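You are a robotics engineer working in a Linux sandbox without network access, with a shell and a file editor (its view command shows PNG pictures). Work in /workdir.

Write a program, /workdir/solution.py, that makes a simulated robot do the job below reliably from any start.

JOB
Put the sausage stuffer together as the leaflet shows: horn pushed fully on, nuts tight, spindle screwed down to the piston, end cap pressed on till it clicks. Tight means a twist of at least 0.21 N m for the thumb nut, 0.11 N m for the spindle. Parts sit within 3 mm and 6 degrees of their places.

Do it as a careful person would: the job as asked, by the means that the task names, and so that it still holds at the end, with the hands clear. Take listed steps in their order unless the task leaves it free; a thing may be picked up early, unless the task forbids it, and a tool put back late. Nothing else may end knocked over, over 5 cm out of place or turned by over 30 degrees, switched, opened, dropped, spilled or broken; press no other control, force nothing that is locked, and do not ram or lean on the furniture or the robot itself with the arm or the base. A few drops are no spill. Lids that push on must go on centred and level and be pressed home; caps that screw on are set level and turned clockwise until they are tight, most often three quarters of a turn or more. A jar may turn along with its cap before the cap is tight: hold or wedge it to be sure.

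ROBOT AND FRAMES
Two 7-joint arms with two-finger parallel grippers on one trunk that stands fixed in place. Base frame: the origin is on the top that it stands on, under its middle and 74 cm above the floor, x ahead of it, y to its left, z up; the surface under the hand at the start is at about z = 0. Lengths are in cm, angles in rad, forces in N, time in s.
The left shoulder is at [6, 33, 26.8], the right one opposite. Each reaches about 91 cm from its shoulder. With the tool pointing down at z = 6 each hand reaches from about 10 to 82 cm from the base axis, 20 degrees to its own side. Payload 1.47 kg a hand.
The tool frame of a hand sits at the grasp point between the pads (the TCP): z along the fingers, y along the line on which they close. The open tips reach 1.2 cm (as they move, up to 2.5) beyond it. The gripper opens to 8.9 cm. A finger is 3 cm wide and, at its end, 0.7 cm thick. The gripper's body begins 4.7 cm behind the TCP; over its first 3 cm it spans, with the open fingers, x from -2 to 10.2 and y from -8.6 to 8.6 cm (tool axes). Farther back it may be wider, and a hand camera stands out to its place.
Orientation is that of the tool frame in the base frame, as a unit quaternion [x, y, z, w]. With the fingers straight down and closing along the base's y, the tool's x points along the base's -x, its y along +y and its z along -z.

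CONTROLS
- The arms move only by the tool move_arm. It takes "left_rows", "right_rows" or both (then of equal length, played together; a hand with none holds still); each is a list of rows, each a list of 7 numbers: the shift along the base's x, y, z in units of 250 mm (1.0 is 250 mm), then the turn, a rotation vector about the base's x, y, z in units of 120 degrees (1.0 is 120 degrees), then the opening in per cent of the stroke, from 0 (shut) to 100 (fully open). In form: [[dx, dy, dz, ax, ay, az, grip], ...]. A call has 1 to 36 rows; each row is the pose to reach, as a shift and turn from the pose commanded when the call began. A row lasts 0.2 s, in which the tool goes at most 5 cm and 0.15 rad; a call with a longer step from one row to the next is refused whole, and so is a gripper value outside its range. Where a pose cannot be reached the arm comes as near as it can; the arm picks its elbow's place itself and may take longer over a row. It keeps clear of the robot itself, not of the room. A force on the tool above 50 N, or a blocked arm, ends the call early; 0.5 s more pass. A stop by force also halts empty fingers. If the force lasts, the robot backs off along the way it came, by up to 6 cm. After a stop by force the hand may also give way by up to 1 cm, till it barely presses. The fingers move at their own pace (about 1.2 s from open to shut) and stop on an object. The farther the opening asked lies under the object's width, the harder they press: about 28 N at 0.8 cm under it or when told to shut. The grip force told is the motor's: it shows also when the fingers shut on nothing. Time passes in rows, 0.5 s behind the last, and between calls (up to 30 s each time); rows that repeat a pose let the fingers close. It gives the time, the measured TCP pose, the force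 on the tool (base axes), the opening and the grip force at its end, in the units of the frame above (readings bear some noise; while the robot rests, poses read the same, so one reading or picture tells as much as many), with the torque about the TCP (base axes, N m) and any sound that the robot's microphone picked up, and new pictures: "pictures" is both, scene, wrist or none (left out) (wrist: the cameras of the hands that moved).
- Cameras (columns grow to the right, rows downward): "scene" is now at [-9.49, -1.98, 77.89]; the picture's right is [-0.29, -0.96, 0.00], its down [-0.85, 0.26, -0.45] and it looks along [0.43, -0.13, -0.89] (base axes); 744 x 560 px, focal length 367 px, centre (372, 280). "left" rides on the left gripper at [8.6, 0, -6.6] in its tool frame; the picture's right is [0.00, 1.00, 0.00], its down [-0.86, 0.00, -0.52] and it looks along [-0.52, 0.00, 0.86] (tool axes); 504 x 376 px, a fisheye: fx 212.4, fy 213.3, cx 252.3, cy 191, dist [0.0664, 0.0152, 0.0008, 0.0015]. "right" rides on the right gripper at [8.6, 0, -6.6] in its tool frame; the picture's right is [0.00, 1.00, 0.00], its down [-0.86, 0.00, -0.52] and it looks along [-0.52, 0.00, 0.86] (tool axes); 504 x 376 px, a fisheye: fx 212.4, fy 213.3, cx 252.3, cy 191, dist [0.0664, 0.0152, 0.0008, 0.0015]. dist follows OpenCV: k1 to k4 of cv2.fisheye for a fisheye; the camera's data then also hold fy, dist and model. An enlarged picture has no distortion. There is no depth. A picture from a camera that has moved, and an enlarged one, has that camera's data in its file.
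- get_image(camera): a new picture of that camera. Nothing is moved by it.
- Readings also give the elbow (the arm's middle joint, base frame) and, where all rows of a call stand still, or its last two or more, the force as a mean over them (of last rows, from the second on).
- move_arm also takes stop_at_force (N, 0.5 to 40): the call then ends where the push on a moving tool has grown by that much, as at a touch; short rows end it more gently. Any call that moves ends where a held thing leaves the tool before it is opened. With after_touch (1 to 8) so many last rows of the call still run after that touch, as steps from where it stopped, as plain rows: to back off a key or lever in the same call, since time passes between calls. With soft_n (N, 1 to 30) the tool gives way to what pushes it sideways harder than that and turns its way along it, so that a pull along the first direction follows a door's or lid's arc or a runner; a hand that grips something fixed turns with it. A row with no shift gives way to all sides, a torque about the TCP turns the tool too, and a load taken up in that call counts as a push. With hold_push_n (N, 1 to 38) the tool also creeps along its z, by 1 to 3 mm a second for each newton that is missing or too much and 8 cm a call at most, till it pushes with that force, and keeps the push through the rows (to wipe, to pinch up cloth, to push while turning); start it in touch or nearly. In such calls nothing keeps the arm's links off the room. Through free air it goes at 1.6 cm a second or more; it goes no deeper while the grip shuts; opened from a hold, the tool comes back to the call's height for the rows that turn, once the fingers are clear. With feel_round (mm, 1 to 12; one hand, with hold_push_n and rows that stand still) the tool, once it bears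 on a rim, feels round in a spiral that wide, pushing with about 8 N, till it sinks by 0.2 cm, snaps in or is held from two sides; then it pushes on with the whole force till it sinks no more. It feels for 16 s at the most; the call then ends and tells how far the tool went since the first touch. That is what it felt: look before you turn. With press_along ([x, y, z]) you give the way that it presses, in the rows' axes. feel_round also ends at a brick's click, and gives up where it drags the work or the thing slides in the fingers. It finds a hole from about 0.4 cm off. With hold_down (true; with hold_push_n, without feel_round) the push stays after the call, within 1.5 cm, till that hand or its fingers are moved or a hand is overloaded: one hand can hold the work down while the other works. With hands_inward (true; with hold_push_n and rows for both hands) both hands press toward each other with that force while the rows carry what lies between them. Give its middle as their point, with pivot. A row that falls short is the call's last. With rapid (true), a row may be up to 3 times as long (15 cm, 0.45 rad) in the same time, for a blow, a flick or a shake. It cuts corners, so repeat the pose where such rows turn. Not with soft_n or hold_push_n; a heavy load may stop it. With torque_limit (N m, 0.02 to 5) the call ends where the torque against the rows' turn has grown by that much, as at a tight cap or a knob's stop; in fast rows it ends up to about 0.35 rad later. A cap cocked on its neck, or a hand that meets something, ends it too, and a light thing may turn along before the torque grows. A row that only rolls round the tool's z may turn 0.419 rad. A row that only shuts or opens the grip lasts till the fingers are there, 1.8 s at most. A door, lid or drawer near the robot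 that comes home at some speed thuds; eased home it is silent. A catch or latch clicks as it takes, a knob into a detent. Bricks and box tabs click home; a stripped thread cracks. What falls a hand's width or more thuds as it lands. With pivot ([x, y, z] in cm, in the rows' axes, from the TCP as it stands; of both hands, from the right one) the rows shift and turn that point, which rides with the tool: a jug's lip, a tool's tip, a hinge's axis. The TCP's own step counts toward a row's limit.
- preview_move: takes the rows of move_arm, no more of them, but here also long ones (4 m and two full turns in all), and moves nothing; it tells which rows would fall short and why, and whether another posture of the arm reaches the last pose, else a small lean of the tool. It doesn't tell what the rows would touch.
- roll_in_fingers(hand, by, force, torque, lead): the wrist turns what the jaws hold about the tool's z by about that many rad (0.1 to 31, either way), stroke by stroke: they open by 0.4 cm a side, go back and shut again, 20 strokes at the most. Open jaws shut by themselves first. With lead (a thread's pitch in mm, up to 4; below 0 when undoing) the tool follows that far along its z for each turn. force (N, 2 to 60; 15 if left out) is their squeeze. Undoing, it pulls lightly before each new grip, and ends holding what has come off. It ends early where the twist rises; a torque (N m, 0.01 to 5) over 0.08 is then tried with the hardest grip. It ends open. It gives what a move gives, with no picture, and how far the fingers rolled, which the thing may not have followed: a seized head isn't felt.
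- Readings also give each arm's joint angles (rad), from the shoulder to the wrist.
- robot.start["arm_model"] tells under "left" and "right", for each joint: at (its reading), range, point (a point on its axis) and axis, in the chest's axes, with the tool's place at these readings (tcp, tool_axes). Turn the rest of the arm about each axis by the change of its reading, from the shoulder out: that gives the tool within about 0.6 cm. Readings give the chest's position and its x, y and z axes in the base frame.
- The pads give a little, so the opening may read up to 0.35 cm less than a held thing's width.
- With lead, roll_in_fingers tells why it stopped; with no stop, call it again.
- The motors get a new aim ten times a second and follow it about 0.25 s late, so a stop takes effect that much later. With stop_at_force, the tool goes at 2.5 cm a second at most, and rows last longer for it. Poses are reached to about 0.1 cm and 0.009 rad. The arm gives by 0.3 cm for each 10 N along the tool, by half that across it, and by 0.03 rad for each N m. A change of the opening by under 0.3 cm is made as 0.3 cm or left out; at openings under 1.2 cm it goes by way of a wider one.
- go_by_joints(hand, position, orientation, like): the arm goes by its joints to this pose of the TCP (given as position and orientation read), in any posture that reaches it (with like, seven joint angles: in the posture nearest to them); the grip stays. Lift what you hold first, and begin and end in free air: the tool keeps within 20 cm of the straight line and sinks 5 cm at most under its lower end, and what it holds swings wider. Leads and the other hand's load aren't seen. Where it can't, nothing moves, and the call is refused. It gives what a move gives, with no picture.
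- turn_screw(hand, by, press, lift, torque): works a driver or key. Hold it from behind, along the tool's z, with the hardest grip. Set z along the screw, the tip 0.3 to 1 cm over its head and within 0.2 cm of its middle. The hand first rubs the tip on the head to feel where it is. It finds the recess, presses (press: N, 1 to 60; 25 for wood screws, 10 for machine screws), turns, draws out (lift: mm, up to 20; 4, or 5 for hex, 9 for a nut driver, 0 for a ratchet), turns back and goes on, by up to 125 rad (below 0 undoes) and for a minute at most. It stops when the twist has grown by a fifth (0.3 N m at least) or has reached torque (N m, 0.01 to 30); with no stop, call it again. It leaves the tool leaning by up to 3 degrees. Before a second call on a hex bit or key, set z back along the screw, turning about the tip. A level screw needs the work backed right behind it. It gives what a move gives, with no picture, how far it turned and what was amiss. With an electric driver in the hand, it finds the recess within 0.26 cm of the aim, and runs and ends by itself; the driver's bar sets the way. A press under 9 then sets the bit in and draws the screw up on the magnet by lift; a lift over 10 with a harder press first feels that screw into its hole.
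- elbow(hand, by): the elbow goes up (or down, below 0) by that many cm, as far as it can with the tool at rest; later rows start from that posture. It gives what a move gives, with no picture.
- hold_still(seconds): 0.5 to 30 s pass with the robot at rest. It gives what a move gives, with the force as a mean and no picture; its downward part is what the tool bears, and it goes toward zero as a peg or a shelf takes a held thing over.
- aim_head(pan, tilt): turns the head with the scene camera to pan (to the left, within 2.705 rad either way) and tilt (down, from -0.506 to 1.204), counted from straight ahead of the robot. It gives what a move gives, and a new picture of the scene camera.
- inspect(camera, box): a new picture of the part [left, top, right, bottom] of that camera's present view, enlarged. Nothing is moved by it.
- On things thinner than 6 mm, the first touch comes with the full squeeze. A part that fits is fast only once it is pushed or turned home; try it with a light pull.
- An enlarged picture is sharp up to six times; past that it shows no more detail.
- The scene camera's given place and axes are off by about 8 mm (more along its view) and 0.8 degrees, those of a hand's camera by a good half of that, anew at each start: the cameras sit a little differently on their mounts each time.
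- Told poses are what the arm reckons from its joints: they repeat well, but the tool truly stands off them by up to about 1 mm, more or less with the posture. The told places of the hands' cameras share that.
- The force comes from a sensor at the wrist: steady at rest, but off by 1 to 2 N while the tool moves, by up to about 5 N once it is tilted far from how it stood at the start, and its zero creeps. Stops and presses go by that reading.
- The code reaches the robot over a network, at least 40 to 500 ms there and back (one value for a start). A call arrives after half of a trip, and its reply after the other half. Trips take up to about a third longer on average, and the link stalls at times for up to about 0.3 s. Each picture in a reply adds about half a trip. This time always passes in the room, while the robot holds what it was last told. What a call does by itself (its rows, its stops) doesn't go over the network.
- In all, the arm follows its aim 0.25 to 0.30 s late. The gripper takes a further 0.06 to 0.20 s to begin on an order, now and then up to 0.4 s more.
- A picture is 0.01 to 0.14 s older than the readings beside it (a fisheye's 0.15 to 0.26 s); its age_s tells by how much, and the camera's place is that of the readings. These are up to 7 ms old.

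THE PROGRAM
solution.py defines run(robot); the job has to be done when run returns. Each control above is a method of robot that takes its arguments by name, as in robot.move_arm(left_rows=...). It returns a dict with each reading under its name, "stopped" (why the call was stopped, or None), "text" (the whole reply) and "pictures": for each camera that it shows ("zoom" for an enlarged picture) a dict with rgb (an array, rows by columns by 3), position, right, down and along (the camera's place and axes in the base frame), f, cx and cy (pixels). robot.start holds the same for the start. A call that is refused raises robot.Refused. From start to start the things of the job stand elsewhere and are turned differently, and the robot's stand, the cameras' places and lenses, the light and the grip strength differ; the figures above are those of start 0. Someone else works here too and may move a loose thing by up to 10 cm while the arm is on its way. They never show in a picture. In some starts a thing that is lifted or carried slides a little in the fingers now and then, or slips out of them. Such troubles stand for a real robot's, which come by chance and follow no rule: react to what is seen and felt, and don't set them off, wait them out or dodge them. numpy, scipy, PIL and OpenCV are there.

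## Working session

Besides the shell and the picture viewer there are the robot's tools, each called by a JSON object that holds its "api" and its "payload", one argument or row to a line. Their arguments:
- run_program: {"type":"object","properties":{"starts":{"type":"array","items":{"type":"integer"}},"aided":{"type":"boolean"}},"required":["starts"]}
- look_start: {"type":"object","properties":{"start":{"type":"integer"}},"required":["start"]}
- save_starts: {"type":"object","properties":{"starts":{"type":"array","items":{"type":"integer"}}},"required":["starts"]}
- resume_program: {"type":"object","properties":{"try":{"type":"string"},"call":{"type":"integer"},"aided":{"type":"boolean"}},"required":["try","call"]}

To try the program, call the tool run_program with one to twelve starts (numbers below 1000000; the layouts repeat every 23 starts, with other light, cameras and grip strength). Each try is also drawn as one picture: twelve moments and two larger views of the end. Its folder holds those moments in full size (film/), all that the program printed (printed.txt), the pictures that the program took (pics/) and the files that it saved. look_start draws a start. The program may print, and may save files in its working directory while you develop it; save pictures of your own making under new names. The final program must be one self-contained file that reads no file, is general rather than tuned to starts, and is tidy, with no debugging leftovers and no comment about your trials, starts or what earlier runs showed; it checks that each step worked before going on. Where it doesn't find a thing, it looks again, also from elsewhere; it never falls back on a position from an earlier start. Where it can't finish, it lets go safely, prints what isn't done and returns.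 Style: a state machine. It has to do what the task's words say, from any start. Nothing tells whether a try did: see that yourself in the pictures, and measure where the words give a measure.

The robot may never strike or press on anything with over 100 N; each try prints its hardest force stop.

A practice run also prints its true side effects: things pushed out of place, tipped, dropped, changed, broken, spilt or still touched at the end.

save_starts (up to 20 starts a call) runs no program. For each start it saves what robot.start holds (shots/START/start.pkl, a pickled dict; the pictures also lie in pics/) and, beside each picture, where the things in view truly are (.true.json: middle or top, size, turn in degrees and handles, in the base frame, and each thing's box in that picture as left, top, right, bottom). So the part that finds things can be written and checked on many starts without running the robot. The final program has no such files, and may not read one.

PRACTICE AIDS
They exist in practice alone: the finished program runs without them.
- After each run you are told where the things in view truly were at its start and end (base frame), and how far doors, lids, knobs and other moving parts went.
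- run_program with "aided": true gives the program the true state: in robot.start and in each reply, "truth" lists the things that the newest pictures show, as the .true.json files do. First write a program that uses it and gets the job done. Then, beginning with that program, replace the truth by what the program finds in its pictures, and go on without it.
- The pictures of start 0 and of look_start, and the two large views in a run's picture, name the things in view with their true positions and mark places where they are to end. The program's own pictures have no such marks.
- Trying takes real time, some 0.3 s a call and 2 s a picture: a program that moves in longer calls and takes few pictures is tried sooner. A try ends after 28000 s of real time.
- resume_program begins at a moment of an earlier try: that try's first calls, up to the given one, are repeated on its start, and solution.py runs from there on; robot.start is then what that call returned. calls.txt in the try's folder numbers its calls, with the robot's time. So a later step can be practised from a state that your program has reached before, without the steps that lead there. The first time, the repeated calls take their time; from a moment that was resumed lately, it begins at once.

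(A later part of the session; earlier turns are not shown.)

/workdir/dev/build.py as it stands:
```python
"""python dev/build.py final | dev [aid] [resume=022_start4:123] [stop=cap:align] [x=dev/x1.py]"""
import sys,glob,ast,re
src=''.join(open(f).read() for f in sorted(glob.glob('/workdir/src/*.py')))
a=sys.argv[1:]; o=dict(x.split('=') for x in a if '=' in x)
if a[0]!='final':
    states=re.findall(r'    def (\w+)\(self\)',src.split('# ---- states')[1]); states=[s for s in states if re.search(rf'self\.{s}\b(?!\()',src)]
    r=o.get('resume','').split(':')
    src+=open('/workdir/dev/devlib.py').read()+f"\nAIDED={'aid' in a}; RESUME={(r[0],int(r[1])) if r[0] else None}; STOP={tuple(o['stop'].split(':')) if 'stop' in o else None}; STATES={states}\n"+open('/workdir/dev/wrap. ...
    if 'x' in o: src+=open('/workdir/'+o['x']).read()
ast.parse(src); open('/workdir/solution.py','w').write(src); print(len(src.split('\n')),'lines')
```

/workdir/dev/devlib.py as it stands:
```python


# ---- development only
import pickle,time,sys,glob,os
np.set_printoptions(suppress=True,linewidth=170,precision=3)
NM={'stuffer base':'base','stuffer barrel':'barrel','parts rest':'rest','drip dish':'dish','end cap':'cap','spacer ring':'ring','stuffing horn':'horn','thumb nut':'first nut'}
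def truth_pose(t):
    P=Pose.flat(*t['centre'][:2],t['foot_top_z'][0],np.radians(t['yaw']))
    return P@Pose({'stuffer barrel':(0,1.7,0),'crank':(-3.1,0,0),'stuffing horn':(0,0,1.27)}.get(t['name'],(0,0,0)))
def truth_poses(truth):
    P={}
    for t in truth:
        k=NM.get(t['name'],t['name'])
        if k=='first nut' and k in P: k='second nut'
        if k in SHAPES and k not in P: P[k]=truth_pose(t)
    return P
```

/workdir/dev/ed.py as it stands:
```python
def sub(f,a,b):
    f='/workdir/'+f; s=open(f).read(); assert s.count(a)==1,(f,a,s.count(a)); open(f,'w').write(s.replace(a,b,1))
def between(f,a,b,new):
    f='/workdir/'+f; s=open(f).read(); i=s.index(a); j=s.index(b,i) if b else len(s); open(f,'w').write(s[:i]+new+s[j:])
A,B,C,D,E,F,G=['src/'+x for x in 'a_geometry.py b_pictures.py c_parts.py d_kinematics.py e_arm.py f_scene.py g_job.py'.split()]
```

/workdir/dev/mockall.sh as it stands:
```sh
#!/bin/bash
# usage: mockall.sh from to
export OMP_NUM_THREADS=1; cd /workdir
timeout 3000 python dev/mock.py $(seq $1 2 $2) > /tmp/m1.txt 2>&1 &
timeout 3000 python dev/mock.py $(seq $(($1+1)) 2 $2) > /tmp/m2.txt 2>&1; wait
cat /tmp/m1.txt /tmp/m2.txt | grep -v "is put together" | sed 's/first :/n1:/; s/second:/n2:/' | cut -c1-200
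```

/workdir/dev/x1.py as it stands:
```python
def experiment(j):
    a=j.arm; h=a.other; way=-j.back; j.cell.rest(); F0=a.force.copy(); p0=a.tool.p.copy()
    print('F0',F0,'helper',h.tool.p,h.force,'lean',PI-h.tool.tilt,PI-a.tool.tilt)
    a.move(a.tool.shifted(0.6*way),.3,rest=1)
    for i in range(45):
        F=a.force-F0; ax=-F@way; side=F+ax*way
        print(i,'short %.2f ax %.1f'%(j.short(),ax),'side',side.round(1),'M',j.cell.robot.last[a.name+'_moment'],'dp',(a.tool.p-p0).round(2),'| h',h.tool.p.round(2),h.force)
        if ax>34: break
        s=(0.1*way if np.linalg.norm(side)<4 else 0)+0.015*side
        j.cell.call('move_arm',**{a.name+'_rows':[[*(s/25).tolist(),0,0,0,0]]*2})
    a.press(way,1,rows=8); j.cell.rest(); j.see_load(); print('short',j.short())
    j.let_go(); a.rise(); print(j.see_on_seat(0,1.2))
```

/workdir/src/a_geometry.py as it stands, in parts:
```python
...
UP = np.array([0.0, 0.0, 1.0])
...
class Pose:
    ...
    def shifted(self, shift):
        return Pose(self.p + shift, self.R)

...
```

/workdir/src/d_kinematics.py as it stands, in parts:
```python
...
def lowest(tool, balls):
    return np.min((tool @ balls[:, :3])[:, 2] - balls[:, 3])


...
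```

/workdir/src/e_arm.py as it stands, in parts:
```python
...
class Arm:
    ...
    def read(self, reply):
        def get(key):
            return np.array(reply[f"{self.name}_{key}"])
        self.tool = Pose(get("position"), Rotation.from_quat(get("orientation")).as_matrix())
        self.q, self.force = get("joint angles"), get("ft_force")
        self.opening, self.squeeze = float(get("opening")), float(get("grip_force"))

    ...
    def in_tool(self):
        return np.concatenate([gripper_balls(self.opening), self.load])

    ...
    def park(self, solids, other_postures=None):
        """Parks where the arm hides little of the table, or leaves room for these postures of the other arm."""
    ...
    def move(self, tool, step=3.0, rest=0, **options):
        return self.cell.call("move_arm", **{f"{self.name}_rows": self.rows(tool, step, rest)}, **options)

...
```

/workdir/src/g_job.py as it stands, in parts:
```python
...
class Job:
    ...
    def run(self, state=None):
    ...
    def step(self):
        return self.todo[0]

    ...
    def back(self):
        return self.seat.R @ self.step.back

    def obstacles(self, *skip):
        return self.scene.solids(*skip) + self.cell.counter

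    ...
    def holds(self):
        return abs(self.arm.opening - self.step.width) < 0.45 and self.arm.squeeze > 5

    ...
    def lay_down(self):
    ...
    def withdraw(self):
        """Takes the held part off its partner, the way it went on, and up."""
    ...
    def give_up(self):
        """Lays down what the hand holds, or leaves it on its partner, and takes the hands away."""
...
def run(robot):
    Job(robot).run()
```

```bash
cd /workdir; python - <<'E'
exec(open('dev/ed.py').read())
between(G,'    def give_up(self):','def run(robot)','''    def give_up(self):
        """Lays down what the hand holds, or leaves it on its partner, and draws the hands back."""
        for action in (self.unload, self.let_go, self.arm.rise, self.unbrace) if self.arm else ():
            try:
                action()
            except Trouble as trouble:
                print(trouble)
        return self.finish

    def unload(self):
        if self.held and self.holds() and not self.engaged:
            try:
                self.withdraw()
                self.lay_down()
            except Trouble:
                self.arm.move(self.arm.tool.shifted(-lowest(self.arm.tool, self.arm.in_tool()) * UP), 1.0, stop_at_force=3)

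    def finish(self):
        try:
            if self.arm:
                self.arm.park(self.obstacles())
        except Trouble as trouble:
            print(trouble)
        print("Not done: " + ", ".join(step.name for step in self.todo) if self.todo else "The stuffer is put together.")
        return None


''')
E
dev/mockall.sh 0 22 | grep -v "^== "
```

```text
   0 dish:r barrel:r horn:r/0.40(c3) piston:r/0.50 piston:l crossb:r n1:l n2:l spindl:l ring:l crank:r cap:r legs 82 cpu 13
   2 dish:r barrel:r horn:l/0.40(c4) piston:l(c7) crossb:l n1:l n2:r spindl:r ring:l crank:l/0.35 crank:l cap:r/0.50(c8) cap:r legs 82 cpu 13
   4 dish:r barrel:r horn:l/0.40(c4) piston:l crossb:r n1:l n2:l spindl:l ring:l crank:l cap:r/0.50 cap:r legs 75 cpu 14
   6 dish:r barrel:r horn:l/0.40 piston:r crossb:l n1:r n2:r spindl:r ring:l(c3) crank:r cap:l legs 82 cpu 13
   8 dish:l [put c5] barrel:l horn:l/0.40(c6) piston:l crossb:l n1:l n2:l spindl:r ring:l crank:l cap:l legs 85 cpu 14
   10 dish:l barrel:l horn:l/0.63(c5) [put c7] piston:l crossb:l n1:l n2:r spindl:r ring:l crank:l cap:l legs 84 cpu 14
   12 dish:r/0.35 dish:r barrel:r horn:r/0.49(c4) piston:l/0.20 piston:l crossb:r n1:r n2:r spindl:r ring:r crank:r cap:r legs 71 cpu 12
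   14 dish:r barrel:l(c5) horn:l/0.40(c4) piston:r crossb:l n1:r n2:r spindl:r ring:r crank:l cap:l legs 86 cpu 17
   16 dish:l barrel:l horn:r/0.40 horn:r/0.09 [put c9] piston:r(c9) crossb:r n1:r n2:l spindl:l ring:l crank:l cap:r legs 88 cpu 17
   18 dish:r barrel:r horn:r/0.50(c5) horn:l/0.09 piston:l crossb:r n1:r n2:r spindl:r ring:r crank:r cap:r/0.35(c8) cap:r legs 88 cpu 18
   20 dish:r/0.50(c4) dish:l barrel:l horn:r/0.40(c4) piston:r crossb:r n1:r(c6) n2:l(c8) spindl:l ring:l crank:l(c4) crank:l cap:l legs 87 cpu 20
   22 dish:l barrel:l horn:l/0.40(c4) horn:r/0.09 piston:l crossb:l n1:l/0.50(c4) first :l n2:l spindl:l ring:r(c5) crank:r(c4) crank:l cap:r legs 96 cpu 17
   1 dish:r barrel:r horn:r/0.40(c4) piston:l/0.35 piston:l crossb:r n1:l(c5) n2:r spindl:r ring:r/0.50(c8) ring:r crank:r cap:r legs 84 cpu 14
   3 dish:r dish:l barrel:r horn:r/0.40(c3) piston:r/0.35 piston:r crossb:r/0.35 crossb:r n1:r n2:r spindl:r ring:r(c6) crank:r cap:r legs 91 cpu 13
   5 dish:r barrel:l horn:l/0.40(c4) piston:l/0.20 piston:l crossb:l n1:l(c8) n2:l/0.50 second:l spindl:r ring:l crank:l cap:l/0.35 cap:r legs 108 cpu 18
   7 dish:r/0.20 dish:r barrel:l horn:l/0.40(c3) piston:l crossb:l n1:l n2:l spindl:l ring:l crank:l cap:r legs 77 cpu 13
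   9 dish:r barrel:r horn:r/0.40(c4) piston:r crossb:l n1:l(c4) n2:r spindl:r ring:r crank:r cap:r legs 70 cpu 11
   11 dish:r barrel:l horn:r/0.40(c4) piston:r crossb:r n1:r(c8) n2:r spindl:r ring:r crank:r cap:r legs 71 cpu 12
   13 dish:r/0.20 dish:r barrel:l(c9) horn:l/0.49(c4) piston:r crossb:l n1:r(c5) n2:r spindl:r ring:r crank:r cap:r legs 89 cpu 13
   15 dish:l/0.20(c9) dish:l barrel:r horn:r/0.40 piston:l crossb:r n1:l n2:r spindl:r ring:r crank:r cap:r legs 94 cpu 14
   17 dish:r barrel:l(c6) horn:r/0.49(c4) piston:r/0.50 piston:l crossb:l n1:l n2:l spindl:l ring:l crank:l/0.20(c4) crank:l cap:r legs 82 cpu 14
   19 dish:r barrel:r horn:l/0.40(c4) piston:l crossb:l n1:l n2:l spindl:l ring:l crank:r/0.20(c4) crank:r cap:l legs 82 cpu 16
   21 dish:r barrel:r horn:r/0.49(c4) piston:l crossb:r(c7) n1:r n2:l spindl:l ring:l crank:l cap:l legs 72 cpu 13
```

```bash
cd /workdir; python dev/build.py dev aid
```

```text
1701 lines
```

{"api": "run_program", "payload": {
  "starts": [100,101,102,103,104,105,106,107,108,109,110,111],
  "aided": true
}}

```text
start 100: the program ran to its end; ended at 261 s after 152 calls; force stops 1, the hardest at 50 N; side effects: none; picture: runs/030_start100/film.png
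truly, at the start (base frame, cm): stuffer base middle [16.1, 10.3, 7.9], turned -92.0 degrees; drip dish middle [17.6, -14.4, 1.1], turned 107.0 degrees; stuffer barrel middle [31.6, -1.1, 5.0], turned 175.0 degrees; stuffing horn middle [22.2, 31.1, 2.7], turned -86.0 degrees; piston middle [29.7, -13.5, 2.1], turned 76.0 degrees; crossbar middle [44.5, -4.7, 0.6], turned -70.0 degrees; spacer ring middle [31.5, 51.6, 0.4], turned -51.0 degrees; crank middle [27.6, 39.1, 2.2], turned -160.0 degrees; thumb nut middle [38.7, -24.8, 0.7], turned 106.0 degrees; thumb nut middle [44.9, -18.1, 0.7], turned -18.0 degrees; spindle middle [22.6, 24.6, 6.6], turned -86.0 degrees; end cap middle [42.3, 22.0, 0.9], turned 25.0 degrees; leaflet middle [61.2, 5.9, 13.3], turned -88.0 degrees; parts rest middle [22.3, 28.1, 1.6], turned -86.0 degrees
truly, at the end (base frame, cm): stuffer base middle [16.2, 10.4, 7.9], turned -92.0 degrees; drip dish middle [32.6, 18.2, 1.1], turned 50.0 degrees; stuffer barrel middle [31.6, -1.1, 5.0], turned 175.0 degrees; stuffing horn middle [22.2, 31.1, 2.7], turned -86.0 degrees; piston middle [29.7, -13.5, 2.1], turned 76.0 degrees; crossbar middle [44.5, -4.7, 0.6], turned -70.0 degrees; spacer ring middle [31.5, 51.6, 0.4], turned -51.0 degrees; crank middle [27.6, 39.1, 2.2], turned -160.0 degrees; thumb nut middle [38.7, -24.8, 0.7], turned 106.0 degrees; thumb nut middle [44.9, -18.1, 0.7], turned -18.0 degrees; spindle middle [22.6, 24.6, 6.6], turned -86.0 degrees; end cap middle [42.3, 22.0, 0.9], turned 25.0 degrees
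dish: the fingers don't hold it (they are 4.6 cm apart)
dish: it sticks 0.2 cm short
dish: it doesn't show in the fingers
dish: it doesn't show in the fingers
dish: it doesn't show in the fingers
dish: it doesn't show in the fingers
Not done: dish, barrel, horn, piston, crossbar, first nut, second nut, spindle, ring, crank, cap
calls 152 t 261.2 real 266

start 101: the program crashed; ended at 189 s after 115 calls; force stops 1, the hardest at 53 N; side effects: st barrel is still touched; st horn is still touched; picture: runs/030_start101/film.png
truly, at the start (base frame, cm): stuffer base middle [34.7, -10.6, 7.9], turned -90.0 degrees; drip dish middle [46.1, -41.7, 1.1], turned 60.0 degrees; stuffer barrel middle [11.3, -8.5, 5.0], turned -115.0 degrees; stuffing horn middle [30.3, 8.6, 2.7], turned -90.0 degrees; piston middle [39.3, -31.2, 2.1], turned 62.0 degrees; crossbar middle [23.1, -27.4, 0.6], turned -5.0 degrees; spacer ring middle [20.3, 4.1, 0.4], turned -109.0 degrees; crank middle [30.4, 21.0, 2.2], turned -65.0 degrees; thumb nut middle [38.1, -23.8, 0.7], turned -43.0 degrees; thumb nut middle [39.2, -49.2, 0.7], turned 67.0 degrees; spindle middle [30.2, 2.1, 6.6], turned -90.0 degrees; end cap middle [38.0, 20.9, 0.9], turned 49.0 degrees; parts rest middle [30.2, 5.6, 1.6], turned -90.0 degrees; leaflet middle [60.4, -12.5, 13.3], turned -90.0 degrees
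truly, at the end (base frame, cm): stuffer base middle [34.7, -10.6, 7.9], turned -90.0 degrees; drip dish middle [28.5, -10.5, 2.1], turned 124.0 degrees; stuffer barrel middle [37.6, -10.5, 6.0], turned -90.0 degrees; stuffing horn middle [24.7, -10.6, 14.3], turned -90.0 degrees; piston middle [39.3, -31.2, 2.1], turned 62.0 degrees; crossbar middle [23.1, -27.4, 0.6], turned -5.0 degrees; spacer ring middle [20.3, 4.1, 0.4], turned -109.0 degrees; crank middle [30.4, 21.0, 2.2], turned -65.0 degrees; thumb nut middle [38.1, -23.8, 0.7], turned -43.0 degrees; thumb nut middle [39.2, -49.2, 0.7], turned 67.0 degrees; spindle middle [30.2, 2.1, 6.6], turned -90.0 degrees; end cap middle [38.0, 20.9, 0.9], turned 49.0 degrees; leaflet middle [60.4, -12.5, 13.3], turned -90.0 degrees; parts rest middle [30.2, 5.6, 1.6], turned -90.0 degrees
681, in f
    try: return getattr(Job,name)(s)
                ~~~~~~~~~~~~~~~~~^^^
  File "solution.py", line 1414, in brace
    helper.press(-UP, 25, rows=8, hold_down=True)
    ~~~~~~~~~~~~^^^^^^^^^^^^^^^^^^^^^^^^^^^^^^^^^
  File "solution.py", line 870, in press
    return self.cell.call("move_arm", **{f"{self.name}_rows": self.rows(self.tool, rest=rows)},
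           ~~~~~~~~~~~~~~^^^^^^^^^^^^^^^^^^^^^^^^^^^^^^^^^^^^^^^^^^^^^^^^^^^^^^^^^^^^^^^^^^^^^^
                          hold_push_n=force, press_along=way.tolist(), **options)
                          ^^^^^^^^^^^^^^^^^^^^^^^^^^^^^^^^^^^^^^^^^^^^^^^^^^^^^^^
  File "solution.py", line 918, in call
    reply = getattr(self.robot, control)(**arguments)
  File "solution.py", line 1622, in f
    log(f"   #{s.n} {name} {h}",' '.join(f'{a}={np.round(b,2)}' for a,b in k.items() if 'rows' not in a and a!='hand'),'->',(r['stopped'] or '').split(';')[0].replace('stopped in','').replace('the force on the tool changed by as much as was asked','force'),np.round(r[h+'_position'],2),'F',r[h+'_ft_force'],'M',r[h+'_moment'],'open',r[h+'_opening'],r[h+'_grip_force'],*snd)
                                ~~~~~~~~^^^^^^^^^^^^^^^^^^^^^^^^^^^^^^^^^^^^^^^^^^^^^^^^^^^^^^^^^^^^^^^^^^^^^^^^^^^^^^
  File "solution.py", line 1622, in <genexpr>
    log(f"   #{s.n} {name} {h}",' '.join(f'{a}={np.round(b,2)}' for a,b in k.items() if 'rows' not in a and a!='hand'),'->',(r['stopped'] or '').split(';')[0].replace('stopped in','').replace('the force on the tool changed by as much as was asked','force'),np.round(r[h+'_position'],2),'F',r[h+'_ft_force'],'M',r[h+'_moment'],'open',r[h+'_opening'],r[h+'_grip_force'],*snd)
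                                                ~~~~~~~~^^^^^
    return _wrapfunc(a, 'round', decimals=decimals, out=out)
    return _wrapit(obj, method, *args, **kwds)
    result = getattr(arr, method)(*args, **kwds)
numpy._core._exceptions._UFuncOutputCastingError: Cannot cast ufunc 'multiply' output from dtype('float64') to dtype('bool') with casting rule 'same_kind'

start 102: the program crashed; ended at 194 s after 136 calls; force stops 0; side effects: st barrel is still touched; st horn is still touched; picture: runs/030_start102/film.png
truly, at the start (base frame, cm): stuffer base middle [20.5, 9.4, 7.9], turned -86.0 degrees; drip dish middle [14.4, -8.9, 1.1], turned 2.0 degrees; stuffer barrel middle [28.6, -14.9, 5.0], turned 151.0 degrees; stuffing horn middle [26.3, 32.8, 2.7], turned -61.0 degrees; piston middle [43.7, -25.7, 2.1], turned -120.0 degrees; crossbar middle [41.8, 3.6, 0.6], turned -61.0 degrees; spacer ring middle [41.8, 49.1, 0.4], turned 23.0 degrees; crank middle [27.1, 50.8, 2.2], turned 2.0 degrees; thumb nut middle [28.3, -27.1, 0.7], turned -17.0 degrees; thumb nut middle [33.8, -34.9, 0.7], turned 93.0 degrees; spindle middle [29.4, 27.1, 6.6], turned -61.0 degrees; end cap middle [42.5, 20.4, 0.9], turned -121.0 degrees; leaflet middle [60.2, 16.7, 13.3], turned -89.0 degrees; parts rest middle [27.7, 30.1, 1.6], turned -61.0 degrees
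truly, at the end (base frame, cm): stuffer base middle [20.5, 9.4, 7.9], turned -86.0 degrees; drip dish middle [14.1, 8.9, 2.1], turned 3.0 degrees; stuffer barrel middle [23.3, 9.6, 6.0], turned -88.0 degrees; stuffing horn middle [10.3, 8.7, 14.3], turned -86.0 degrees; piston middle [43.7, -25.7, 2.1], turned -120.0 degrees; crossbar middle [41.8, 3.6, 0.6], turned -61.0 degrees; spacer ring middle [41.8, 49.1, 0.4], turned 23.0 degrees; crank middle [27.1, 50.8, 2.2], turned 2.0 degrees; thumb nut middle [28.3, -27.1, 0.7], turned -17.0 degrees; thumb nut middle [33.8, -34.9, 0.7], turned 93.0 degrees; spindle middle [29.4, 27.0, 6.6], turned -61.0 degrees; end cap middle [42.5, 20.4, 0.9], turned -121.0 degrees; parts rest middle [27.7, 30.1, 1.6], turned -61.0 degrees; leaflet middle [60.2, 16.7, 13.3], turned -89.0 degrees
681, in f
    try: return getattr(Job,name)(s)
                ~~~~~~~~~~~~~~~~~^^^
  File "solution.py", line 1414, in brace
    helper.press(-UP, 25, rows=8, hold_down=True)
    ~~~~~~~~~~~~^^^^^^^^^^^^^^^^^^^^^^^^^^^^^^^^^
  File "solution.py", line 870, in press
    return self.cell.call("move_arm", **{f"{self.name}_rows": self.rows(self.tool, rest=rows)},
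           ~~~~~~~~~~~~~~^^^^^^^^^^^^^^^^^^^^^^^^^^^^^^^^^^^^^^^^^^^^^^^^^^^^^^^^^^^^^^^^^^^^^^
                          hold_push_n=force, press_along=way.tolist(), **options)
                          ^^^^^^^^^^^^^^^^^^^^^^^^^^^^^^^^^^^^^^^^^^^^^^^^^^^^^^^
  File "solution.py", line 918, in call
    reply = getattr(self.robot, control)(**arguments)
  File "solution.py", line 1622, in f
    log(f"   #{s.n} {name} {h}",' '.join(f'{a}={np.round(b,2)}' for a,b in k.items() if 'rows' not in a and a!='hand'),'->',(r['stopped'] or '').split(';')[0].replace('stopped in','').replace('the force on the tool changed by as much as was asked','force'),np.round(r[h+'_position'],2),'F',r[h+'_ft_force'],'M',r[h+'_moment'],'open',r[h+'_opening'],r[h+'_grip_force'],*snd)
                                ~~~~~~~~^^^^^^^^^^^^^^^^^^^^^^^^^^^^^^^^^^^^^^^^^^^^^^^^^^^^^^^^^^^^^^^^^^^^^^^^^^^^^^
  File "solution.py", line 1622, in <genexpr>
    log(f"   #{s.n} {name} {h}",' '.join(f'{a}={np.round(b,2)}' for a,b in k.items() if 'rows' not in a and a!='hand'),'->',(r['stopped'] or '').split(';')[0].replace('stopped in','').replace('the force on the tool changed by as much as was asked','force'),np.round(r[h+'_position'],2),'F',r[h+'_ft_force'],'M',r[h+'_moment'],'open',r[h+'_opening'],r[h+'_grip_force'],*snd)
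                                                ~~~~~~~~^^^^^
    return _wrapfunc(a, 'round', decimals=decimals, out=out)
    return _wrapit(obj, method, *args, **kwds)
    result = getattr(arr, method)(*args, **kwds)
numpy._core._exceptions._UFuncOutputCastingError: Cannot cast ufunc 'multiply' output from dtype('float64') to dtype('bool') with casting rule 'same_kind'

start 103: the program crashed; ended at 208 s after 118 calls; force stops 0; side effects: st barrel is still touched; st horn is still touched; picture: runs/030_start103/film.png
truly, at the start (base frame, cm): stuffer base middle [39.3, -19.6, 7.9], turned -9.0 degrees; drip dish middle [18.6, -59.0, 1.1], turned 163.0 degrees; stuffer barrel middle [19.3, -31.7, 5.0], turned -54.0 degrees; stuffing horn middle [26.7, 4.6, 2.7], turned -76.0 degrees; piston middle [45.6, -62.7, 2.1], turned 4.0 degrees; crossbar middle [40.3, -40.4, 0.6], turned 72.0 degrees; spacer ring middle [36.5, 19.3, 0.4], turned -154.0 degrees; crank middle [43.0, 1.0, 2.2], turned 144.0 degrees; thumb nut middle [25.1, -44.1, 0.7], turned 177.0 degrees; thumb nut middle [23.9, -13.7, 0.7], turned 150.0 degrees; spindle middle [28.2, -1.8, 6.6], turned -76.0 degrees; end cap middle [14.1, -2.9, 0.9], turned 31.0 degrees; leaflet middle [60.6, -17.9, 13.3], turned -90.0 degrees; parts rest middle [27.3, 1.6, 1.6], turned -76.0 degrees
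truly, at the end (base frame, cm): stuffer base middle [39.3, -19.6, 7.9], turned -9.0 degrees; drip dish middle [38.3, -25.9, 2.1], turned -129.0 degrees; stuffer barrel middle [39.8, -16.9, 6.0], turned -10.0 degrees; stuffing horn middle [37.8, -29.7, 14.3], turned -9.0 degrees; piston middle [45.6, -62.7, 2.1], turned 4.0 degrees; crossbar middle [40.3, -40.4, 0.6], turned 72.0 degrees; spacer ring middle [36.5, 19.3, 0.4], turned -154.0 degrees; crank middle [43.0, 1.0, 2.2], turned 144.0 degrees; thumb nut middle [25.1, -44.1, 0.7], turned 177.0 degrees; thumb nut middle [23.9, -13.7, 0.7], turned 150.0 degrees; spindle middle [28.2, -1.8, 6.6], turned -76.0 degrees; end cap middle [14.1, -2.9, 0.9], turned 31.0 degrees; leaflet middle [60.6, -17.9, 13.3], turned -90.0 degrees; parts rest middle [27.3, 1.6, 1.6], turned -76.0 degrees
681, in f
    try: return getattr(Job,name)(s)
                ~~~~~~~~~~~~~~~~~^^^
  File "solution.py", line 1414, in brace
    helper.press(-UP, 25, rows=8, hold_down=True)
    ~~~~~~~~~~~~^^^^^^^^^^^^^^^^^^^^^^^^^^^^^^^^^
  File "solution.py", line 870, in press
    return self.cell.call("move_arm", **{f"{self.name}_rows": self.rows(self.tool, rest=rows)},
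           ~~~~~~~~~~~~~~^^^^^^^^^^^^^^^^^^^^^^^^^^^^^^^^^^^^^^^^^^^^^^^^^^^^^^^^^^^^^^^^^^^^^^
                          hold_push_n=force, press_along=way.tolist(), **options)
                          ^^^^^^^^^^^^^^^^^^^^^^^^^^^^^^^^^^^^^^^^^^^^^^^^^^^^^^^
  File "solution.py", line 918, in call
    reply = getattr(self.robot, control)(**arguments)
  File "solution.py", line 1622, in f
    log(f"   #{s.n} {name} {h}",' '.join(f'{a}={np.round(b,2)}' for a,b in k.items() if 'rows' not in a and a!='hand'),'->',(r['stopped'] or '').split(';')[0].replace('stopped in','').replace('the force on the tool changed by as much as was asked','force'),np.round(r[h+'_position'],2),'F',r[h+'_ft_force'],'M',r[h+'_moment'],'open',r[h+'_opening'],r[h+'_grip_force'],*snd)
                                ~~~~~~~~^^^^^^^^^^^^^^^^^^^^^^^^^^^^^^^^^^^^^^^^^^^^^^^^^^^^^^^^^^^^^^^^^^^^^^^^^^^^^^
  File "solution.py", line 1622, in <genexpr>
    log(f"   #{s.n} {name} {h}",' '.join(f'{a}={np.round(b,2)}' for a,b in k.items() if 'rows' not in a and a!='hand'),'->',(r['stopped'] or '').split(';')[0].replace('stopped in','').replace('the force on the tool changed by as much as was asked','force'),np.round(r[h+'_position'],2),'F',r[h+'_ft_force'],'M',r[h+'_moment'],'open',r[h+'_opening'],r[h+'_grip_force'],*snd)
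                                                ~~~~~~~~^^^^^
    return _wrapfunc(a, 'round', decimals=decimals, out=out)
    return _wrapit(obj, method, *args, **kwds)
    result = getattr(arr, method)(*args, **kwds)
numpy._core._exceptions._UFuncOutputCastingError: Cannot cast ufunc 'multiply' output from dtype('float64') to dtype('bool') with casting rule 'same_kind'

start 104: the program crashed; ended at 216 s after 136 calls; force stops 0; side effects: st barrel is still touched; st horn is still touched; picture: runs/030_start104/film.png
truly, at the start (base frame, cm): stuffer base middle [29.9, 4.0, 7.9], turned -87.0 degrees; drip dish middle [9.8, 2.3, 1.1], turned -38.0 degrees; stuffer barrel middle [31.5, -14.3, 5.0], turned -132.0 degrees; stuffing horn middle [33.6, 25.2, 2.7], turned -86.0 degrees; piston middle [19.0, -38.3, 2.1], turned 9.0 degrees; crossbar middle [45.0, -29.5, 0.6], turned -80.0 degrees; spacer ring middle [25.1, 20.1, 0.4], turned -166.0 degrees; crank middle [46.7, -3.3, 2.2], turned -91.0 degrees; thumb nut middle [41.5, -16.0, 0.7], turned -51.0 degrees; thumb nut middle [37.8, -24.7, 0.7], turned 24.0 degrees; spindle middle [34.0, 18.8, 6.6], turned -86.0 degrees; end cap middle [46.3, 24.3, 0.9], turned -65.0 degrees; leaflet middle [61.3, -0.2, 13.3], turned -91.0 degrees; parts rest middle [33.7, 22.2, 1.6], turned -86.0 degrees
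truly, at the end (base frame, cm): stuffer base middle [29.9, 4.0, 7.9], turned -87.0 degrees; drip dish middle [23.7, 3.6, 2.1], turned 3.0 degrees; stuffer barrel middle [32.8, 4.1, 6.0], turned -87.0 degrees; stuffing horn middle [19.7, 3.5, 14.3], turned -87.0 degrees; piston middle [19.0, -38.3, 2.1], turned 9.0 degrees; crossbar middle [45.0, -29.5, 0.6], turned -80.0 degrees; spacer ring middle [25.1, 20.1, 0.4], turned -166.0 degrees; crank middle [46.7, -3.3, 2.2], turned -91.0 degrees; thumb nut middle [41.5, -16.0, 0.7], turned -51.0 degrees; thumb nut middle [37.8, -24.7, 0.7], turned 24.0 degrees; spindle middle [34.0, 18.8, 6.6], turned -86.0 degrees; end cap middle [46.3, 24.3, 0.9], turned -65.0 degrees; parts rest middle [33.7, 22.2, 1.6], turned -86.0 degrees; leaflet middle [61.3, -0.2, 13.3], turned -91.0 degrees
681, in f
    try: return getattr(Job,name)(s)
                ~~~~~~~~~~~~~~~~~^^^
  File "solution.py", line 1414, in brace
    helper.press(-UP, 25, rows=8, hold_down=True)
    ~~~~~~~~~~~~^^^^^^^^^^^^^^^^^^^^^^^^^^^^^^^^^
  File "solution.py", line 870, in press
    return self.cell.call("move_arm", **{f"{self.name}_rows": self.rows(self.tool, rest=rows)},
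           ~~~~~~~~~~~~~~^^^^^^^^^^^^^^^^^^^^^^^^^^^^^^^^^^^^^^^^^^^^^^^^^^^^^^^^^^^^^^^^^^^^^^
                          hold_push_n=force, press_along=way.tolist(), **options)
                          ^^^^^^^^^^^^^^^^^^^^^^^^^^^^^^^^^^^^^^^^^^^^^^^^^^^^^^^
  File "solution.py", line 918, in call
    reply = getattr(self.robot, control)(**arguments)
  File "solution.py", line 1622, in f
    log(f"   #{s.n} {name} {h}",' '.join(f'{a}={np.round(b,2)}' for a,b in k.items() if 'rows' not in a and a!='hand'),'->',(r['stopped'] or '').split(';')[0].replace('stopped in','').replace('the force on the tool changed by as much as was asked','force'),np.round(r[h+'_position'],2),'F',r[h+'_ft_force'],'M',r[h+'_moment'],'open',r[h+'_opening'],r[h+'_grip_force'],*snd)
                                ~~~~~~~~^^^^^^^^^^^^^^^^^^^^^^^^^^^^^^^^^^^^^^^^^^^^^^^^^^^^^^^^^^^^^^^^^^^^^^^^^^^^^^
  File "solution.py", line 1622, in <genexpr>
    log(f"   #{s.n} {name} {h}",' '.join(f'{a}={np.round(b,2)}' for a,b in k.items() if 'rows' not in a and a!='hand'),'->',(r['stopped'] or '').split(';')[0].replace('stopped in','').replace('the force on the tool changed by as much as was asked','force'),np.round(r[h+'_position'],2),'F',r[h+'_ft_force'],'M',r[h+'_moment'],'open',r[h+'_opening'],r[h+'_grip_force'],*snd)
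                                                ~~~~~~~~^^^^^
    return _wrapfunc(a, 'round', decimals=decimals, out=out)
    return _wrapit(obj, method, *args, **kwds)
    result = getattr(arr, method)(*args, **kwds)
numpy._core._exceptions._UFuncOutputCastingError: Cannot cast ufunc 'multiply' output from dtype('float64') to dtype('bool') with casting rule 'same_kind'

start 105: the program crashed; ended at 284 s after 168 calls; force stops 0; side effects: st barrel is still touched; st horn is still touched; picture: runs/030_start105/film.png
truly, at the start (base frame, cm): stuffer base middle [30.2, -11.8, 7.9], turned -92.0 degrees; drip dish middle [13.5, -51.3, 1.1], turned -132.0 degrees; stuffer barrel middle [8.1, -20.3, 5.0], turned 154.0 degrees; stuffing horn middle [33.2, 8.5, 2.7], turned -84.0 degrees; piston middle [46.5, -42.2, 2.1], turned -47.0 degrees; crossbar middle [25.8, -28.3, 0.6], turned 15.0 degrees; spacer ring middle [23.7, 0.6, 0.4], turned 91.0 degrees; crank middle [19.8, 20.0, 2.2], turned 175.0 degrees; thumb nut middle [21.7, -49.6, 0.7], turned -112.0 degrees; thumb nut middle [40.8, -28.9, 0.7], turned 90.0 degrees; spindle middle [33.8, 2.0, 6.6], turned -84.0 degrees; end cap middle [49.1, 15.6, 0.9], turned 95.0 degrees; parts rest middle [33.4, 5.5, 1.6], turned -84.0 degrees; leaflet middle [59.1, -11.4, 13.3], turned -83.0 degrees
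truly, at the end (base frame, cm): stuffer base middle [30.2, -11.8, 7.9], turned -92.0 degrees; drip dish middle [24.0, -11.5, 2.1], turned -1.0 degrees; stuffer barrel middle [33.3, -11.8, 6.3], turned -91.0 degrees; stuffing horn middle [20.1, -11.4, 14.2], turned -96.0 degrees; piston middle [46.5, -42.2, 2.1], turned -47.0 degrees; crossbar middle [25.8, -28.3, 0.6], turned 15.0 degrees; spacer ring middle [23.7, 0.6, 0.4], turned 91.0 degrees; crank middle [19.8, 20.0, 2.2], turned 175.0 degrees; thumb nut middle [21.7, -49.6, 0.7], turned -112.0 degrees; thumb nut middle [40.8, -28.9, 0.7], turned 90.0 degrees; spindle middle [33.7, 1.8, 6.6], turned -87.0 degrees; end cap middle [49.1, 15.6, 0.9], turned 95.0 degrees; leaflet middle [59.1, -11.4, 13.3], turned -83.0 degrees; parts rest middle [33.5, 5.3, 1.6], turned -87.0 degrees
681, in f
    try: return getattr(Job,name)(s)
                ~~~~~~~~~~~~~~~~~^^^
  File "solution.py", line 1414, in brace
    helper.press(-UP, 25, rows=8, hold_down=True)
    ~~~~~~~~~~~~^^^^^^^^^^^^^^^^^^^^^^^^^^^^^^^^^
  File "solution.py", line 870, in press
    return self.cell.call("move_arm", **{f"{self.name}_rows": self.rows(self.tool, rest=rows)},
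           ~~~~~~~~~~~~~~^^^^^^^^^^^^^^^^^^^^^^^^^^^^^^^^^^^^^^^^^^^^^^^^^^^^^^^^^^^^^^^^^^^^^^
                          hold_push_n=force, press_along=way.tolist(), **options)
                          ^^^^^^^^^^^^^^^^^^^^^^^^^^^^^^^^^^^^^^^^^^^^^^^^^^^^^^^
  File "solution.py", line 918, in call
    reply = getattr(self.robot, control)(**arguments)
  File "solution.py", line 1622, in f
    log(f"   #{s.n} {name} {h}",' '.join(f'{a}={np.round(b,2)}' for a,b in k.items() if 'rows' not in a and a!='hand'),'->',(r['stopped'] or '').split(';')[0].replace('stopped in','').replace('the force on the tool changed by as much as was asked','force'),np.round(r[h+'_position'],2),'F',r[h+'_ft_force'],'M',r[h+'_moment'],'open',r[h+'_opening'],r[h+'_grip_force'],*snd)
                                ~~~~~~~~^^^^^^^^^^^^^^^^^^^^^^^^^^^^^^^^^^^^^^^^^^^^^^^^^^^^^^^^^^^^^^^^^^^^^^^^^^^^^^
  File "solution.py", line 1622, in <genexpr>
    log(f"   #{s.n} {name} {h}",' '.join(f'{a}={np.round(b,2)}' for a,b in k.items() if 'rows' not in a and a!='hand'),'->',(r['stopped'] or '').split(';')[0].replace('stopped in','').replace('the force on the tool changed by as much as was asked','force'),np.round(r[h+'_position'],2),'F',r[h+'_ft_force'],'M',r[h+'_moment'],'open',r[h+'_opening'],r[h+'_grip_force'],*snd)
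                                                ~~~~~~~~^^^^^
    return _wrapfunc(a, 'round', decimals=decimals, out=out)
    return _wrapit(obj, method, *args, **kwds)
    result = getattr(arr, method)(*args, **kwds)
numpy._core._exceptions._UFuncOutputCastingError: Cannot cast ufunc 'multiply' output from dtype('float64') to dtype('bool') with casting rule 'same_kind'

start 106: the program ran to its end; ended at 224 s after 153 calls; force stops 6, the hardest at 73 N; side effects: none; picture: runs/030_start106/film.png
truly, at the start (base frame, cm): stuffer base middle [32.9, -5.4, 7.9], turned -89.0 degrees; drip dish middle [30.1, -46.2, 1.1], turned -144.0 degrees; stuffer barrel middle [7.2, -21.4, 5.0], turned -82.0 degrees; stuffing horn middle [30.3, 15.2, 2.7], turned -118.0 degrees; piston middle [46.3, -37.9, 2.1], turned -15.0 degrees; crossbar middle [26.2, -30.2, 0.6], turned 173.0 degrees; spacer ring middle [45.3, 6.1, 0.4], turned 23.0 degrees; crank middle [11.6, 4.6, 2.2], turned -85.0 degrees; thumb nut middle [11.9, -7.7, 0.7], turned 77.0 degrees; thumb nut middle [37.2, -19.0, 0.7], turned 164.0 degrees; spindle middle [27.1, 9.5, 6.6], turned -118.0 degrees; end cap middle [18.4, 10.3, 0.9], turned -145.0 degrees; parts rest middle [28.8, 12.6, 1.6], turned -118.0 degrees; leaflet middle [60.0, -5.8, 13.3], turned -91.0 degrees
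truly, at the end (base frame, cm): stuffer base middle [32.9, -5.4, 7.9], turned -89.0 degrees; drip dish middle [26.6, -5.6, 2.1], turned 72.0 degrees; stuffer barrel middle [7.2, -21.4, 5.0], turned -82.0 degrees; stuffing horn middle [30.3, 15.2, 2.7], turned -118.0 degrees; piston middle [46.3, -37.9, 2.1], turned -15.0 degrees; crossbar middle [26.2, -30.2, 0.6], turned 173.0 degrees; spacer ring middle [45.3, 6.1, 0.4], turned 23.0 degrees; crank middle [11.6, 4.6, 2.2], turned -85.0 degrees; thumb nut middle [11.9, -7.7, 0.7], turned 77.0 degrees; thumb nut middle [37.2, -19.0, 0.7], turned 164.0 degrees; spindle middle [27.1, 9.5, 6.6], turned -118.0 degrees; end cap middle [18.4, 10.3, 0.9], turned -145.0 degrees
dish: it isn't where it was
dish: it sticks 0.5 cm short
dish: it sticks 0.6 cm short
dish: it sticks 0.7 cm short
dish: it sticks 0.9 cm short
dish: it sticks 0.3 cm short
Not done: dish, barrel, horn, piston, crossbar, first nut, second nut, spindle, ring, crank, cap
calls 153 t 223.4 real 221

start 107: the program ran to its end; ended at 137 s after 106 calls; force stops 0; side effects: none; picture: runs/030_start107/film.png
truly, at the start (base frame, cm): stuffer base middle [32.0, -16.3, 7.9], turned -59.0 degrees; drip dish middle [6.6, -22.2, 1.1], turned 30.0 degrees; stuffer barrel middle [12.0, -10.9, 5.0], turned -173.0 degrees; stuffing horn middle [21.5, 15.2, 2.7], turned -101.0 degrees; piston middle [28.9, -33.3, 2.1], turned 20.0 degrees; crossbar middle [42.3, -38.4, 0.6], turned -103.0 degrees; spacer ring middle [34.0, 16.7, 0.4], turned 41.0 degrees; crank middle [35.7, 6.0, 2.2], turned -162.0 degrees; thumb nut middle [14.6, -20.9, 0.7], turned -173.0 degrees; thumb nut middle [31.9, -43.4, 0.7], turned 101.0 degrees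; spindle middle [20.2, 8.8, 6.6], turned -101.0 degrees; end cap middle [40.5, 12.6, 0.9], turned -34.0 degrees; parts rest middle [20.9, 12.3, 1.6], turned -101.0 degrees; leaflet middle [61.0, -10.1, 13.3], turned -90.0 degrees
truly, at the end (base frame, cm): stuffer base middle [32.0, -16.3, 7.9], turned -59.0 degrees; drip dish middle [6.6, -22.2, 1.1], turned 30.0 degrees; stuffer barrel middle [12.0, -10.9, 5.0], turned -173.0 degrees; stuffing horn middle [21.5, 15.2, 2.7], turned -101.0 degrees; piston middle [28.9, -33.3, 2.1], turned 20.0 degrees; crossbar middle [42.3, -38.4, 0.6], turned -103.0 degrees; spacer ring middle [34.0, 16.7, 0.4], turned 41.0 degrees; crank middle [35.7, 6.0, 2.2], turned -162.0 degrees; thumb nut middle [14.6, -20.9, 0.7], turned -173.0 degrees; thumb nut middle [31.9, -43.4, 0.7], turned 101.0 degrees; spindle middle [20.2, 8.8, 6.6], turned -101.0 degrees; end cap middle [40.5, 12.6, 0.9], turned -34.0 degrees
dish: go_by_joints was refused: it found no way there; nothing moved
dish: the hand doesn't get down to it: None
dish: go_by_joints was refused: it found no way there; nothing moved
dish: the hand doesn't get down to it: None
dish: go_by_joints was refused: it found no way there; nothing moved
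dish: the hand doesn't get down to it: None
Not done: dish, barrel, horn, piston, crossbar, first nut, second nut, spindle, ring, crank, cap
calls 106 t 136.8 real 112

start 108: the program ran to its end; ended at 132 s after 116 calls; force stops 0; side effects: none; picture: runs/030_start108/film.png
truly, at the start (base frame, cm): stuffer base middle [22.1, -2.7, 7.9], turned -84.0 degrees; drip dish middle [9.6, -18.6, 1.1], turned -177.0 degrees; stuffer barrel middle [35.5, -17.6, 5.0], turned 94.0 degrees; stuffing horn middle [25.1, 21.8, 2.7], turned -80.0 degrees; piston middle [20.9, -48.0, 2.1], turned -28.0 degrees; crossbar middle [36.6, -29.1, 0.6], turned 136.0 degrees; spacer ring middle [39.7, 26.7, 0.4], turned 34.0 degrees; crank middle [38.9, 13.6, 2.2], turned 28.0 degrees; thumb nut middle [40.7, -44.7, 0.7], turned -36.0 degrees; thumb nut middle [25.8, -21.5, 0.7], turned -90.0 degrees; spindle middle [26.2, 15.4, 6.6], turned -80.0 degrees; end cap middle [15.5, 21.5, 0.9], turned -94.0 degrees; leaflet middle [56.1, -1.8, 13.3], turned -90.0 degrees; parts rest middle [25.6, 18.8, 1.6], turned -80.0 degrees
truly, at the end (base frame, cm): stuffer base middle [22.1, -2.7, 7.9], turned -84.0 degrees; drip dish middle [40.1, 4.3, 1.1], turned -94.0 degrees; stuffer barrel middle [35.5, -17.6, 5.0], turned 94.0 degrees; stuffing horn middle [25.1, 21.8, 2.7], turned -80.0 degrees; piston middle [20.9, -48.0, 2.1], turned -28.0 degrees; crossbar middle [36.6, -29.1, 0.6], turned 136.0 degrees; spacer ring middle [39.7, 26.7, 0.4], turned 34.0 degrees; crank middle [38.9, 13.6, 2.2], turned 28.0 degrees; thumb nut middle [40.7, -44.7, 0.7], turned -36.0 degrees; thumb nut middle [25.8, -21.5, 0.7], turned -90.0 degrees; spindle middle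 [26.2, 15.4, 6.6], turned -80.0 degrees; end cap middle [15.5, 21.5, 0.9], turned -94.0 degrees
dish: it doesn't show in the fingers
dish: it doesn't show in the fingers
dish: it doesn't show in the fingers
dish: it doesn't show in the fingers
dish: it doesn't show in the fingers
dish: it doesn't show in the fingers
Not done: dish, barrel, horn, piston, crossbar, first nut, second nut, spindle, ring, crank, cap
calls 116 t 132.1 real 144

start 109: the program crashed; ended at 175 s after 117 calls; force stops 0; side effects: st barrel is still touched; st horn is still touched; picture: runs/030_start109/film.png
truly, at the start (base frame, cm): stuffer base middle [28.4, -6.1, 7.9], turned 0.0 degrees; drip dish middle [39.2, -52.7, 1.1], turned 145.0 degrees; stuffer barrel middle [9.5, -15.9, 5.0], turned -42.0 degrees; stuffing horn middle [31.2, 15.9, 2.7], turned -79.0 degrees; piston middle [15.5, -40.9, 2.1], turned -12.0 degrees; crossbar middle [41.9, -8.3, 0.6], turned 77.0 degrees; spacer ring middle [42.5, 3.8, 0.4], turned 61.0 degrees; crank middle [7.1, 9.1, 2.2], turned 2.0 degrees; thumb nut middle [31.0, -26.9, 0.7], turned -90.0 degrees; thumb nut middle [37.9, -22.2, 0.7], turned -127.0 degrees; spindle middle [32.3, 9.5, 6.6], turned -79.0 degrees; end cap middle [19.3, 20.8, 0.9], turned -68.0 degrees; leaflet middle [59.2, -5.8, 13.3], turned -96.0 degrees; parts rest middle [31.6, 12.9, 1.6], turned -79.0 degrees
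truly, at the end (base frame, cm): stuffer base middle [28.4, -6.1, 7.9], turned 0.0 degrees; drip dish middle [28.4, -12.3, 2.1], turned -149.0 degrees; stuffer barrel middle [28.5, -3.3, 6.0], turned -2.0 degrees; stuffing horn middle [28.2, -16.2, 14.3], turned -3.0 degrees; piston middle [15.5, -40.9, 2.1], turned -12.0 degrees; crossbar middle [41.9, -8.3, 0.6], turned 77.0 degrees; spacer ring middle [42.5, 3.8, 0.4], turned 61.0 degrees; crank middle [7.1, 9.1, 2.2], turned 2.0 degrees; thumb nut middle [31.0, -26.9, 0.7], turned -90.0 degrees; thumb nut middle [37.9, -22.2, 0.7], turned -127.0 degrees; spindle middle [32.2, 9.4, 6.6], turned -80.0 degrees; end cap middle [19.3, 20.8, 0.9], turned -68.0 degrees; parts rest middle [31.7, 12.9, 1.6], turned -81.0 degrees; leaflet middle [59.2, -5.8, 13.3], turned -96.0 degrees
681, in f
    try: return getattr(Job,name)(s)
                ~~~~~~~~~~~~~~~~~^^^
  File "solution.py", line 1414, in brace
    helper.press(-UP, 25, rows=8, hold_down=True)
    ~~~~~~~~~~~~^^^^^^^^^^^^^^^^^^^^^^^^^^^^^^^^^
  File "solution.py", line 870, in press
    return self.cell.call("move_arm", **{f"{self.name}_rows": self.rows(self.tool, rest=rows)},
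           ~~~~~~~~~~~~~~^^^^^^^^^^^^^^^^^^^^^^^^^^^^^^^^^^^^^^^^^^^^^^^^^^^^^^^^^^^^^^^^^^^^^^
                          hold_push_n=force, press_along=way.tolist(), **options)
                          ^^^^^^^^^^^^^^^^^^^^^^^^^^^^^^^^^^^^^^^^^^^^^^^^^^^^^^^
  File "solution.py", line 918, in call
    reply = getattr(self.robot, control)(**arguments)
  File "solution.py", line 1622, in f
    log(f"   #{s.n} {name} {h}",' '.join(f'{a}={np.round(b,2)}' for a,b in k.items() if 'rows' not in a and a!='hand'),'->',(r['stopped'] or '').split(';')[0].replace('stopped in','').replace('the force on the tool changed by as much as was asked','force'),np.round(r[h+'_position'],2),'F',r[h+'_ft_force'],'M',r[h+'_moment'],'open',r[h+'_opening'],r[h+'_grip_force'],*snd)
                                ~~~~~~~~^^^^^^^^^^^^^^^^^^^^^^^^^^^^^^^^^^^^^^^^^^^^^^^^^^^^^^^^^^^^^^^^^^^^^^^^^^^^^^
  File "solution.py", line 1622, in <genexpr>
    log(f"   #{s.n} {name} {h}",' '.join(f'{a}={np.round(b,2)}' for a,b in k.items() if 'rows' not in a and a!='hand'),'->',(r['stopped'] or '').split(';')[0].replace('stopped in','').replace('the force on the tool changed by as much as was asked','force'),np.round(r[h+'_position'],2),'F',r[h+'_ft_force'],'M',r[h+'_moment'],'open',r[h+'_opening'],r[h+'_grip_force'],*snd)
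                                                ~~~~~~~~^^^^^
    return _wrapfunc(a, 'round', decimals=decimals, out=out)
    return _wrapit(obj, method, *args, **kwds)
    result = getattr(arr, method)(*args, **kwds)
numpy._core._exceptions._UFuncOutputCastingError: Cannot cast ufunc 'multiply' output from dtype('float64') to dtype('bool') with casting rule 'same_kind'

start 110: the program crashed; ended at 225 s after 139 calls; force stops 0; side effects: st barrel is still touched; st horn is still touched; picture: runs/030_start110/film.png
truly, at the start (base frame, cm): stuffer base middle [22.9, -13.1, 7.9], turned 133.0 degrees; drip dish middle [57.9, -42.1, 1.1], turned 81.0 degrees; stuffer barrel middle [34.8, -23.0, 5.0], turned -17.0 degrees; stuffing horn middle [10.2, 6.5, 2.7], turned -50.0 degrees; piston middle [27.2, -33.9, 2.1], turned -35.0 degrees; crossbar middle [37.0, -52.4, 0.6], turned -103.0 degrees; spacer ring middle [30.3, 1.0, 0.4], turned 7.0 degrees; crank middle [23.5, 9.6, 2.2], turned 40.0 degrees; thumb nut middle [51.4, -46.2, 0.7], turned 76.0 degrees; thumb nut middle [37.4, -4.4, 0.7], turned 106.0 degrees; spindle middle [14.3, 1.4, 6.6], turned -50.0 degrees; end cap middle [9.1, 24.0, 0.9], turned 174.0 degrees; leaflet middle [46.5, 11.1, 13.3], turned -44.0 degrees
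truly, at the end (base frame, cm): stuffer base middle [22.9, -13.1, 7.9], turned 133.0 degrees; drip dish middle [27.5, -8.8, 2.1], turned 133.0 degrees; stuffer barrel middle [20.8, -14.9, 6.0], turned 133.0 degrees; stuffing horn middle [30.4, -6.2, 14.3], turned 132.0 degrees; piston middle [27.2, -33.9, 2.1], turned -35.0 degrees; crossbar middle [37.0, -52.4, 0.6], turned -103.0 degrees; spacer ring middle [30.3, 1.0, 0.4], turned 7.0 degrees; crank middle [23.5, 9.6, 2.2], turned 40.0 degrees; thumb nut middle [51.4, -46.2, 0.7], turned 76.0 degrees; thumb nut middle [37.4, -4.4, 0.7], turned 106.0 degrees; spindle middle [14.3, 1.4, 6.6], turned -50.0 degrees; end cap middle [9.1, 24.0, 0.9], turned 174.0 degrees; parts rest middle [12.1, 4.1, 1.6], turned -50.0 degrees; leaflet middle [46.5, 11.1, 13.3], turned -44.0 degrees
681, in f
    try: return getattr(Job,name)(s)
                ~~~~~~~~~~~~~~~~~^^^
  File "solution.py", line 1414, in brace
    helper.press(-UP, 25, rows=8, hold_down=True)
    ~~~~~~~~~~~~^^^^^^^^^^^^^^^^^^^^^^^^^^^^^^^^^
  File "solution.py", line 870, in press
    return self.cell.call("move_arm", **{f"{self.name}_rows": self.rows(self.tool, rest=rows)},
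           ~~~~~~~~~~~~~~^^^^^^^^^^^^^^^^^^^^^^^^^^^^^^^^^^^^^^^^^^^^^^^^^^^^^^^^^^^^^^^^^^^^^^
                          hold_push_n=force, press_along=way.tolist(), **options)
                          ^^^^^^^^^^^^^^^^^^^^^^^^^^^^^^^^^^^^^^^^^^^^^^^^^^^^^^^
  File "solution.py", line 918, in call
    reply = getattr(self.robot, control)(**arguments)
  File "solution.py", line 1622, in f
    log(f"   #{s.n} {name} {h}",' '.join(f'{a}={np.round(b,2)}' for a,b in k.items() if 'rows' not in a and a!='hand'),'->',(r['stopped'] or '').split(';')[0].replace('stopped in','').replace('the force on the tool changed by as much as was asked','force'),np.round(r[h+'_position'],2),'F',r[h+'_ft_force'],'M',r[h+'_moment'],'open',r[h+'_opening'],r[h+'_grip_force'],*snd)
                                ~~~~~~~~^^^^^^^^^^^^^^^^^^^^^^^^^^^^^^^^^^^^^^^^^^^^^^^^^^^^^^^^^^^^^^^^^^^^^^^^^^^^^^
  File "solution.py", line 1622, in <genexpr>
    log(f"   #{s.n} {name} {h}",' '.join(f'{a}={np.round(b,2)}' for a,b in k.items() if 'rows' not in a and a!='hand'),'->',(r['stopped'] or '').split(';')[0].replace('stopped in','').replace('the force on the tool changed by as much as was asked','force'),np.round(r[h+'_position'],2),'F',r[h+'_ft_force'],'M',r[h+'_moment'],'open',r[h+'_opening'],r[h+'_grip_force'],*snd)
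                                                ~~~~~~~~^^^^^
    return _wrapfunc(a, 'round', decimals=decimals, out=out)
    return _wrapit(obj, method, *args, **kwds)
    result = getattr(arr, method)(*args, **kwds)
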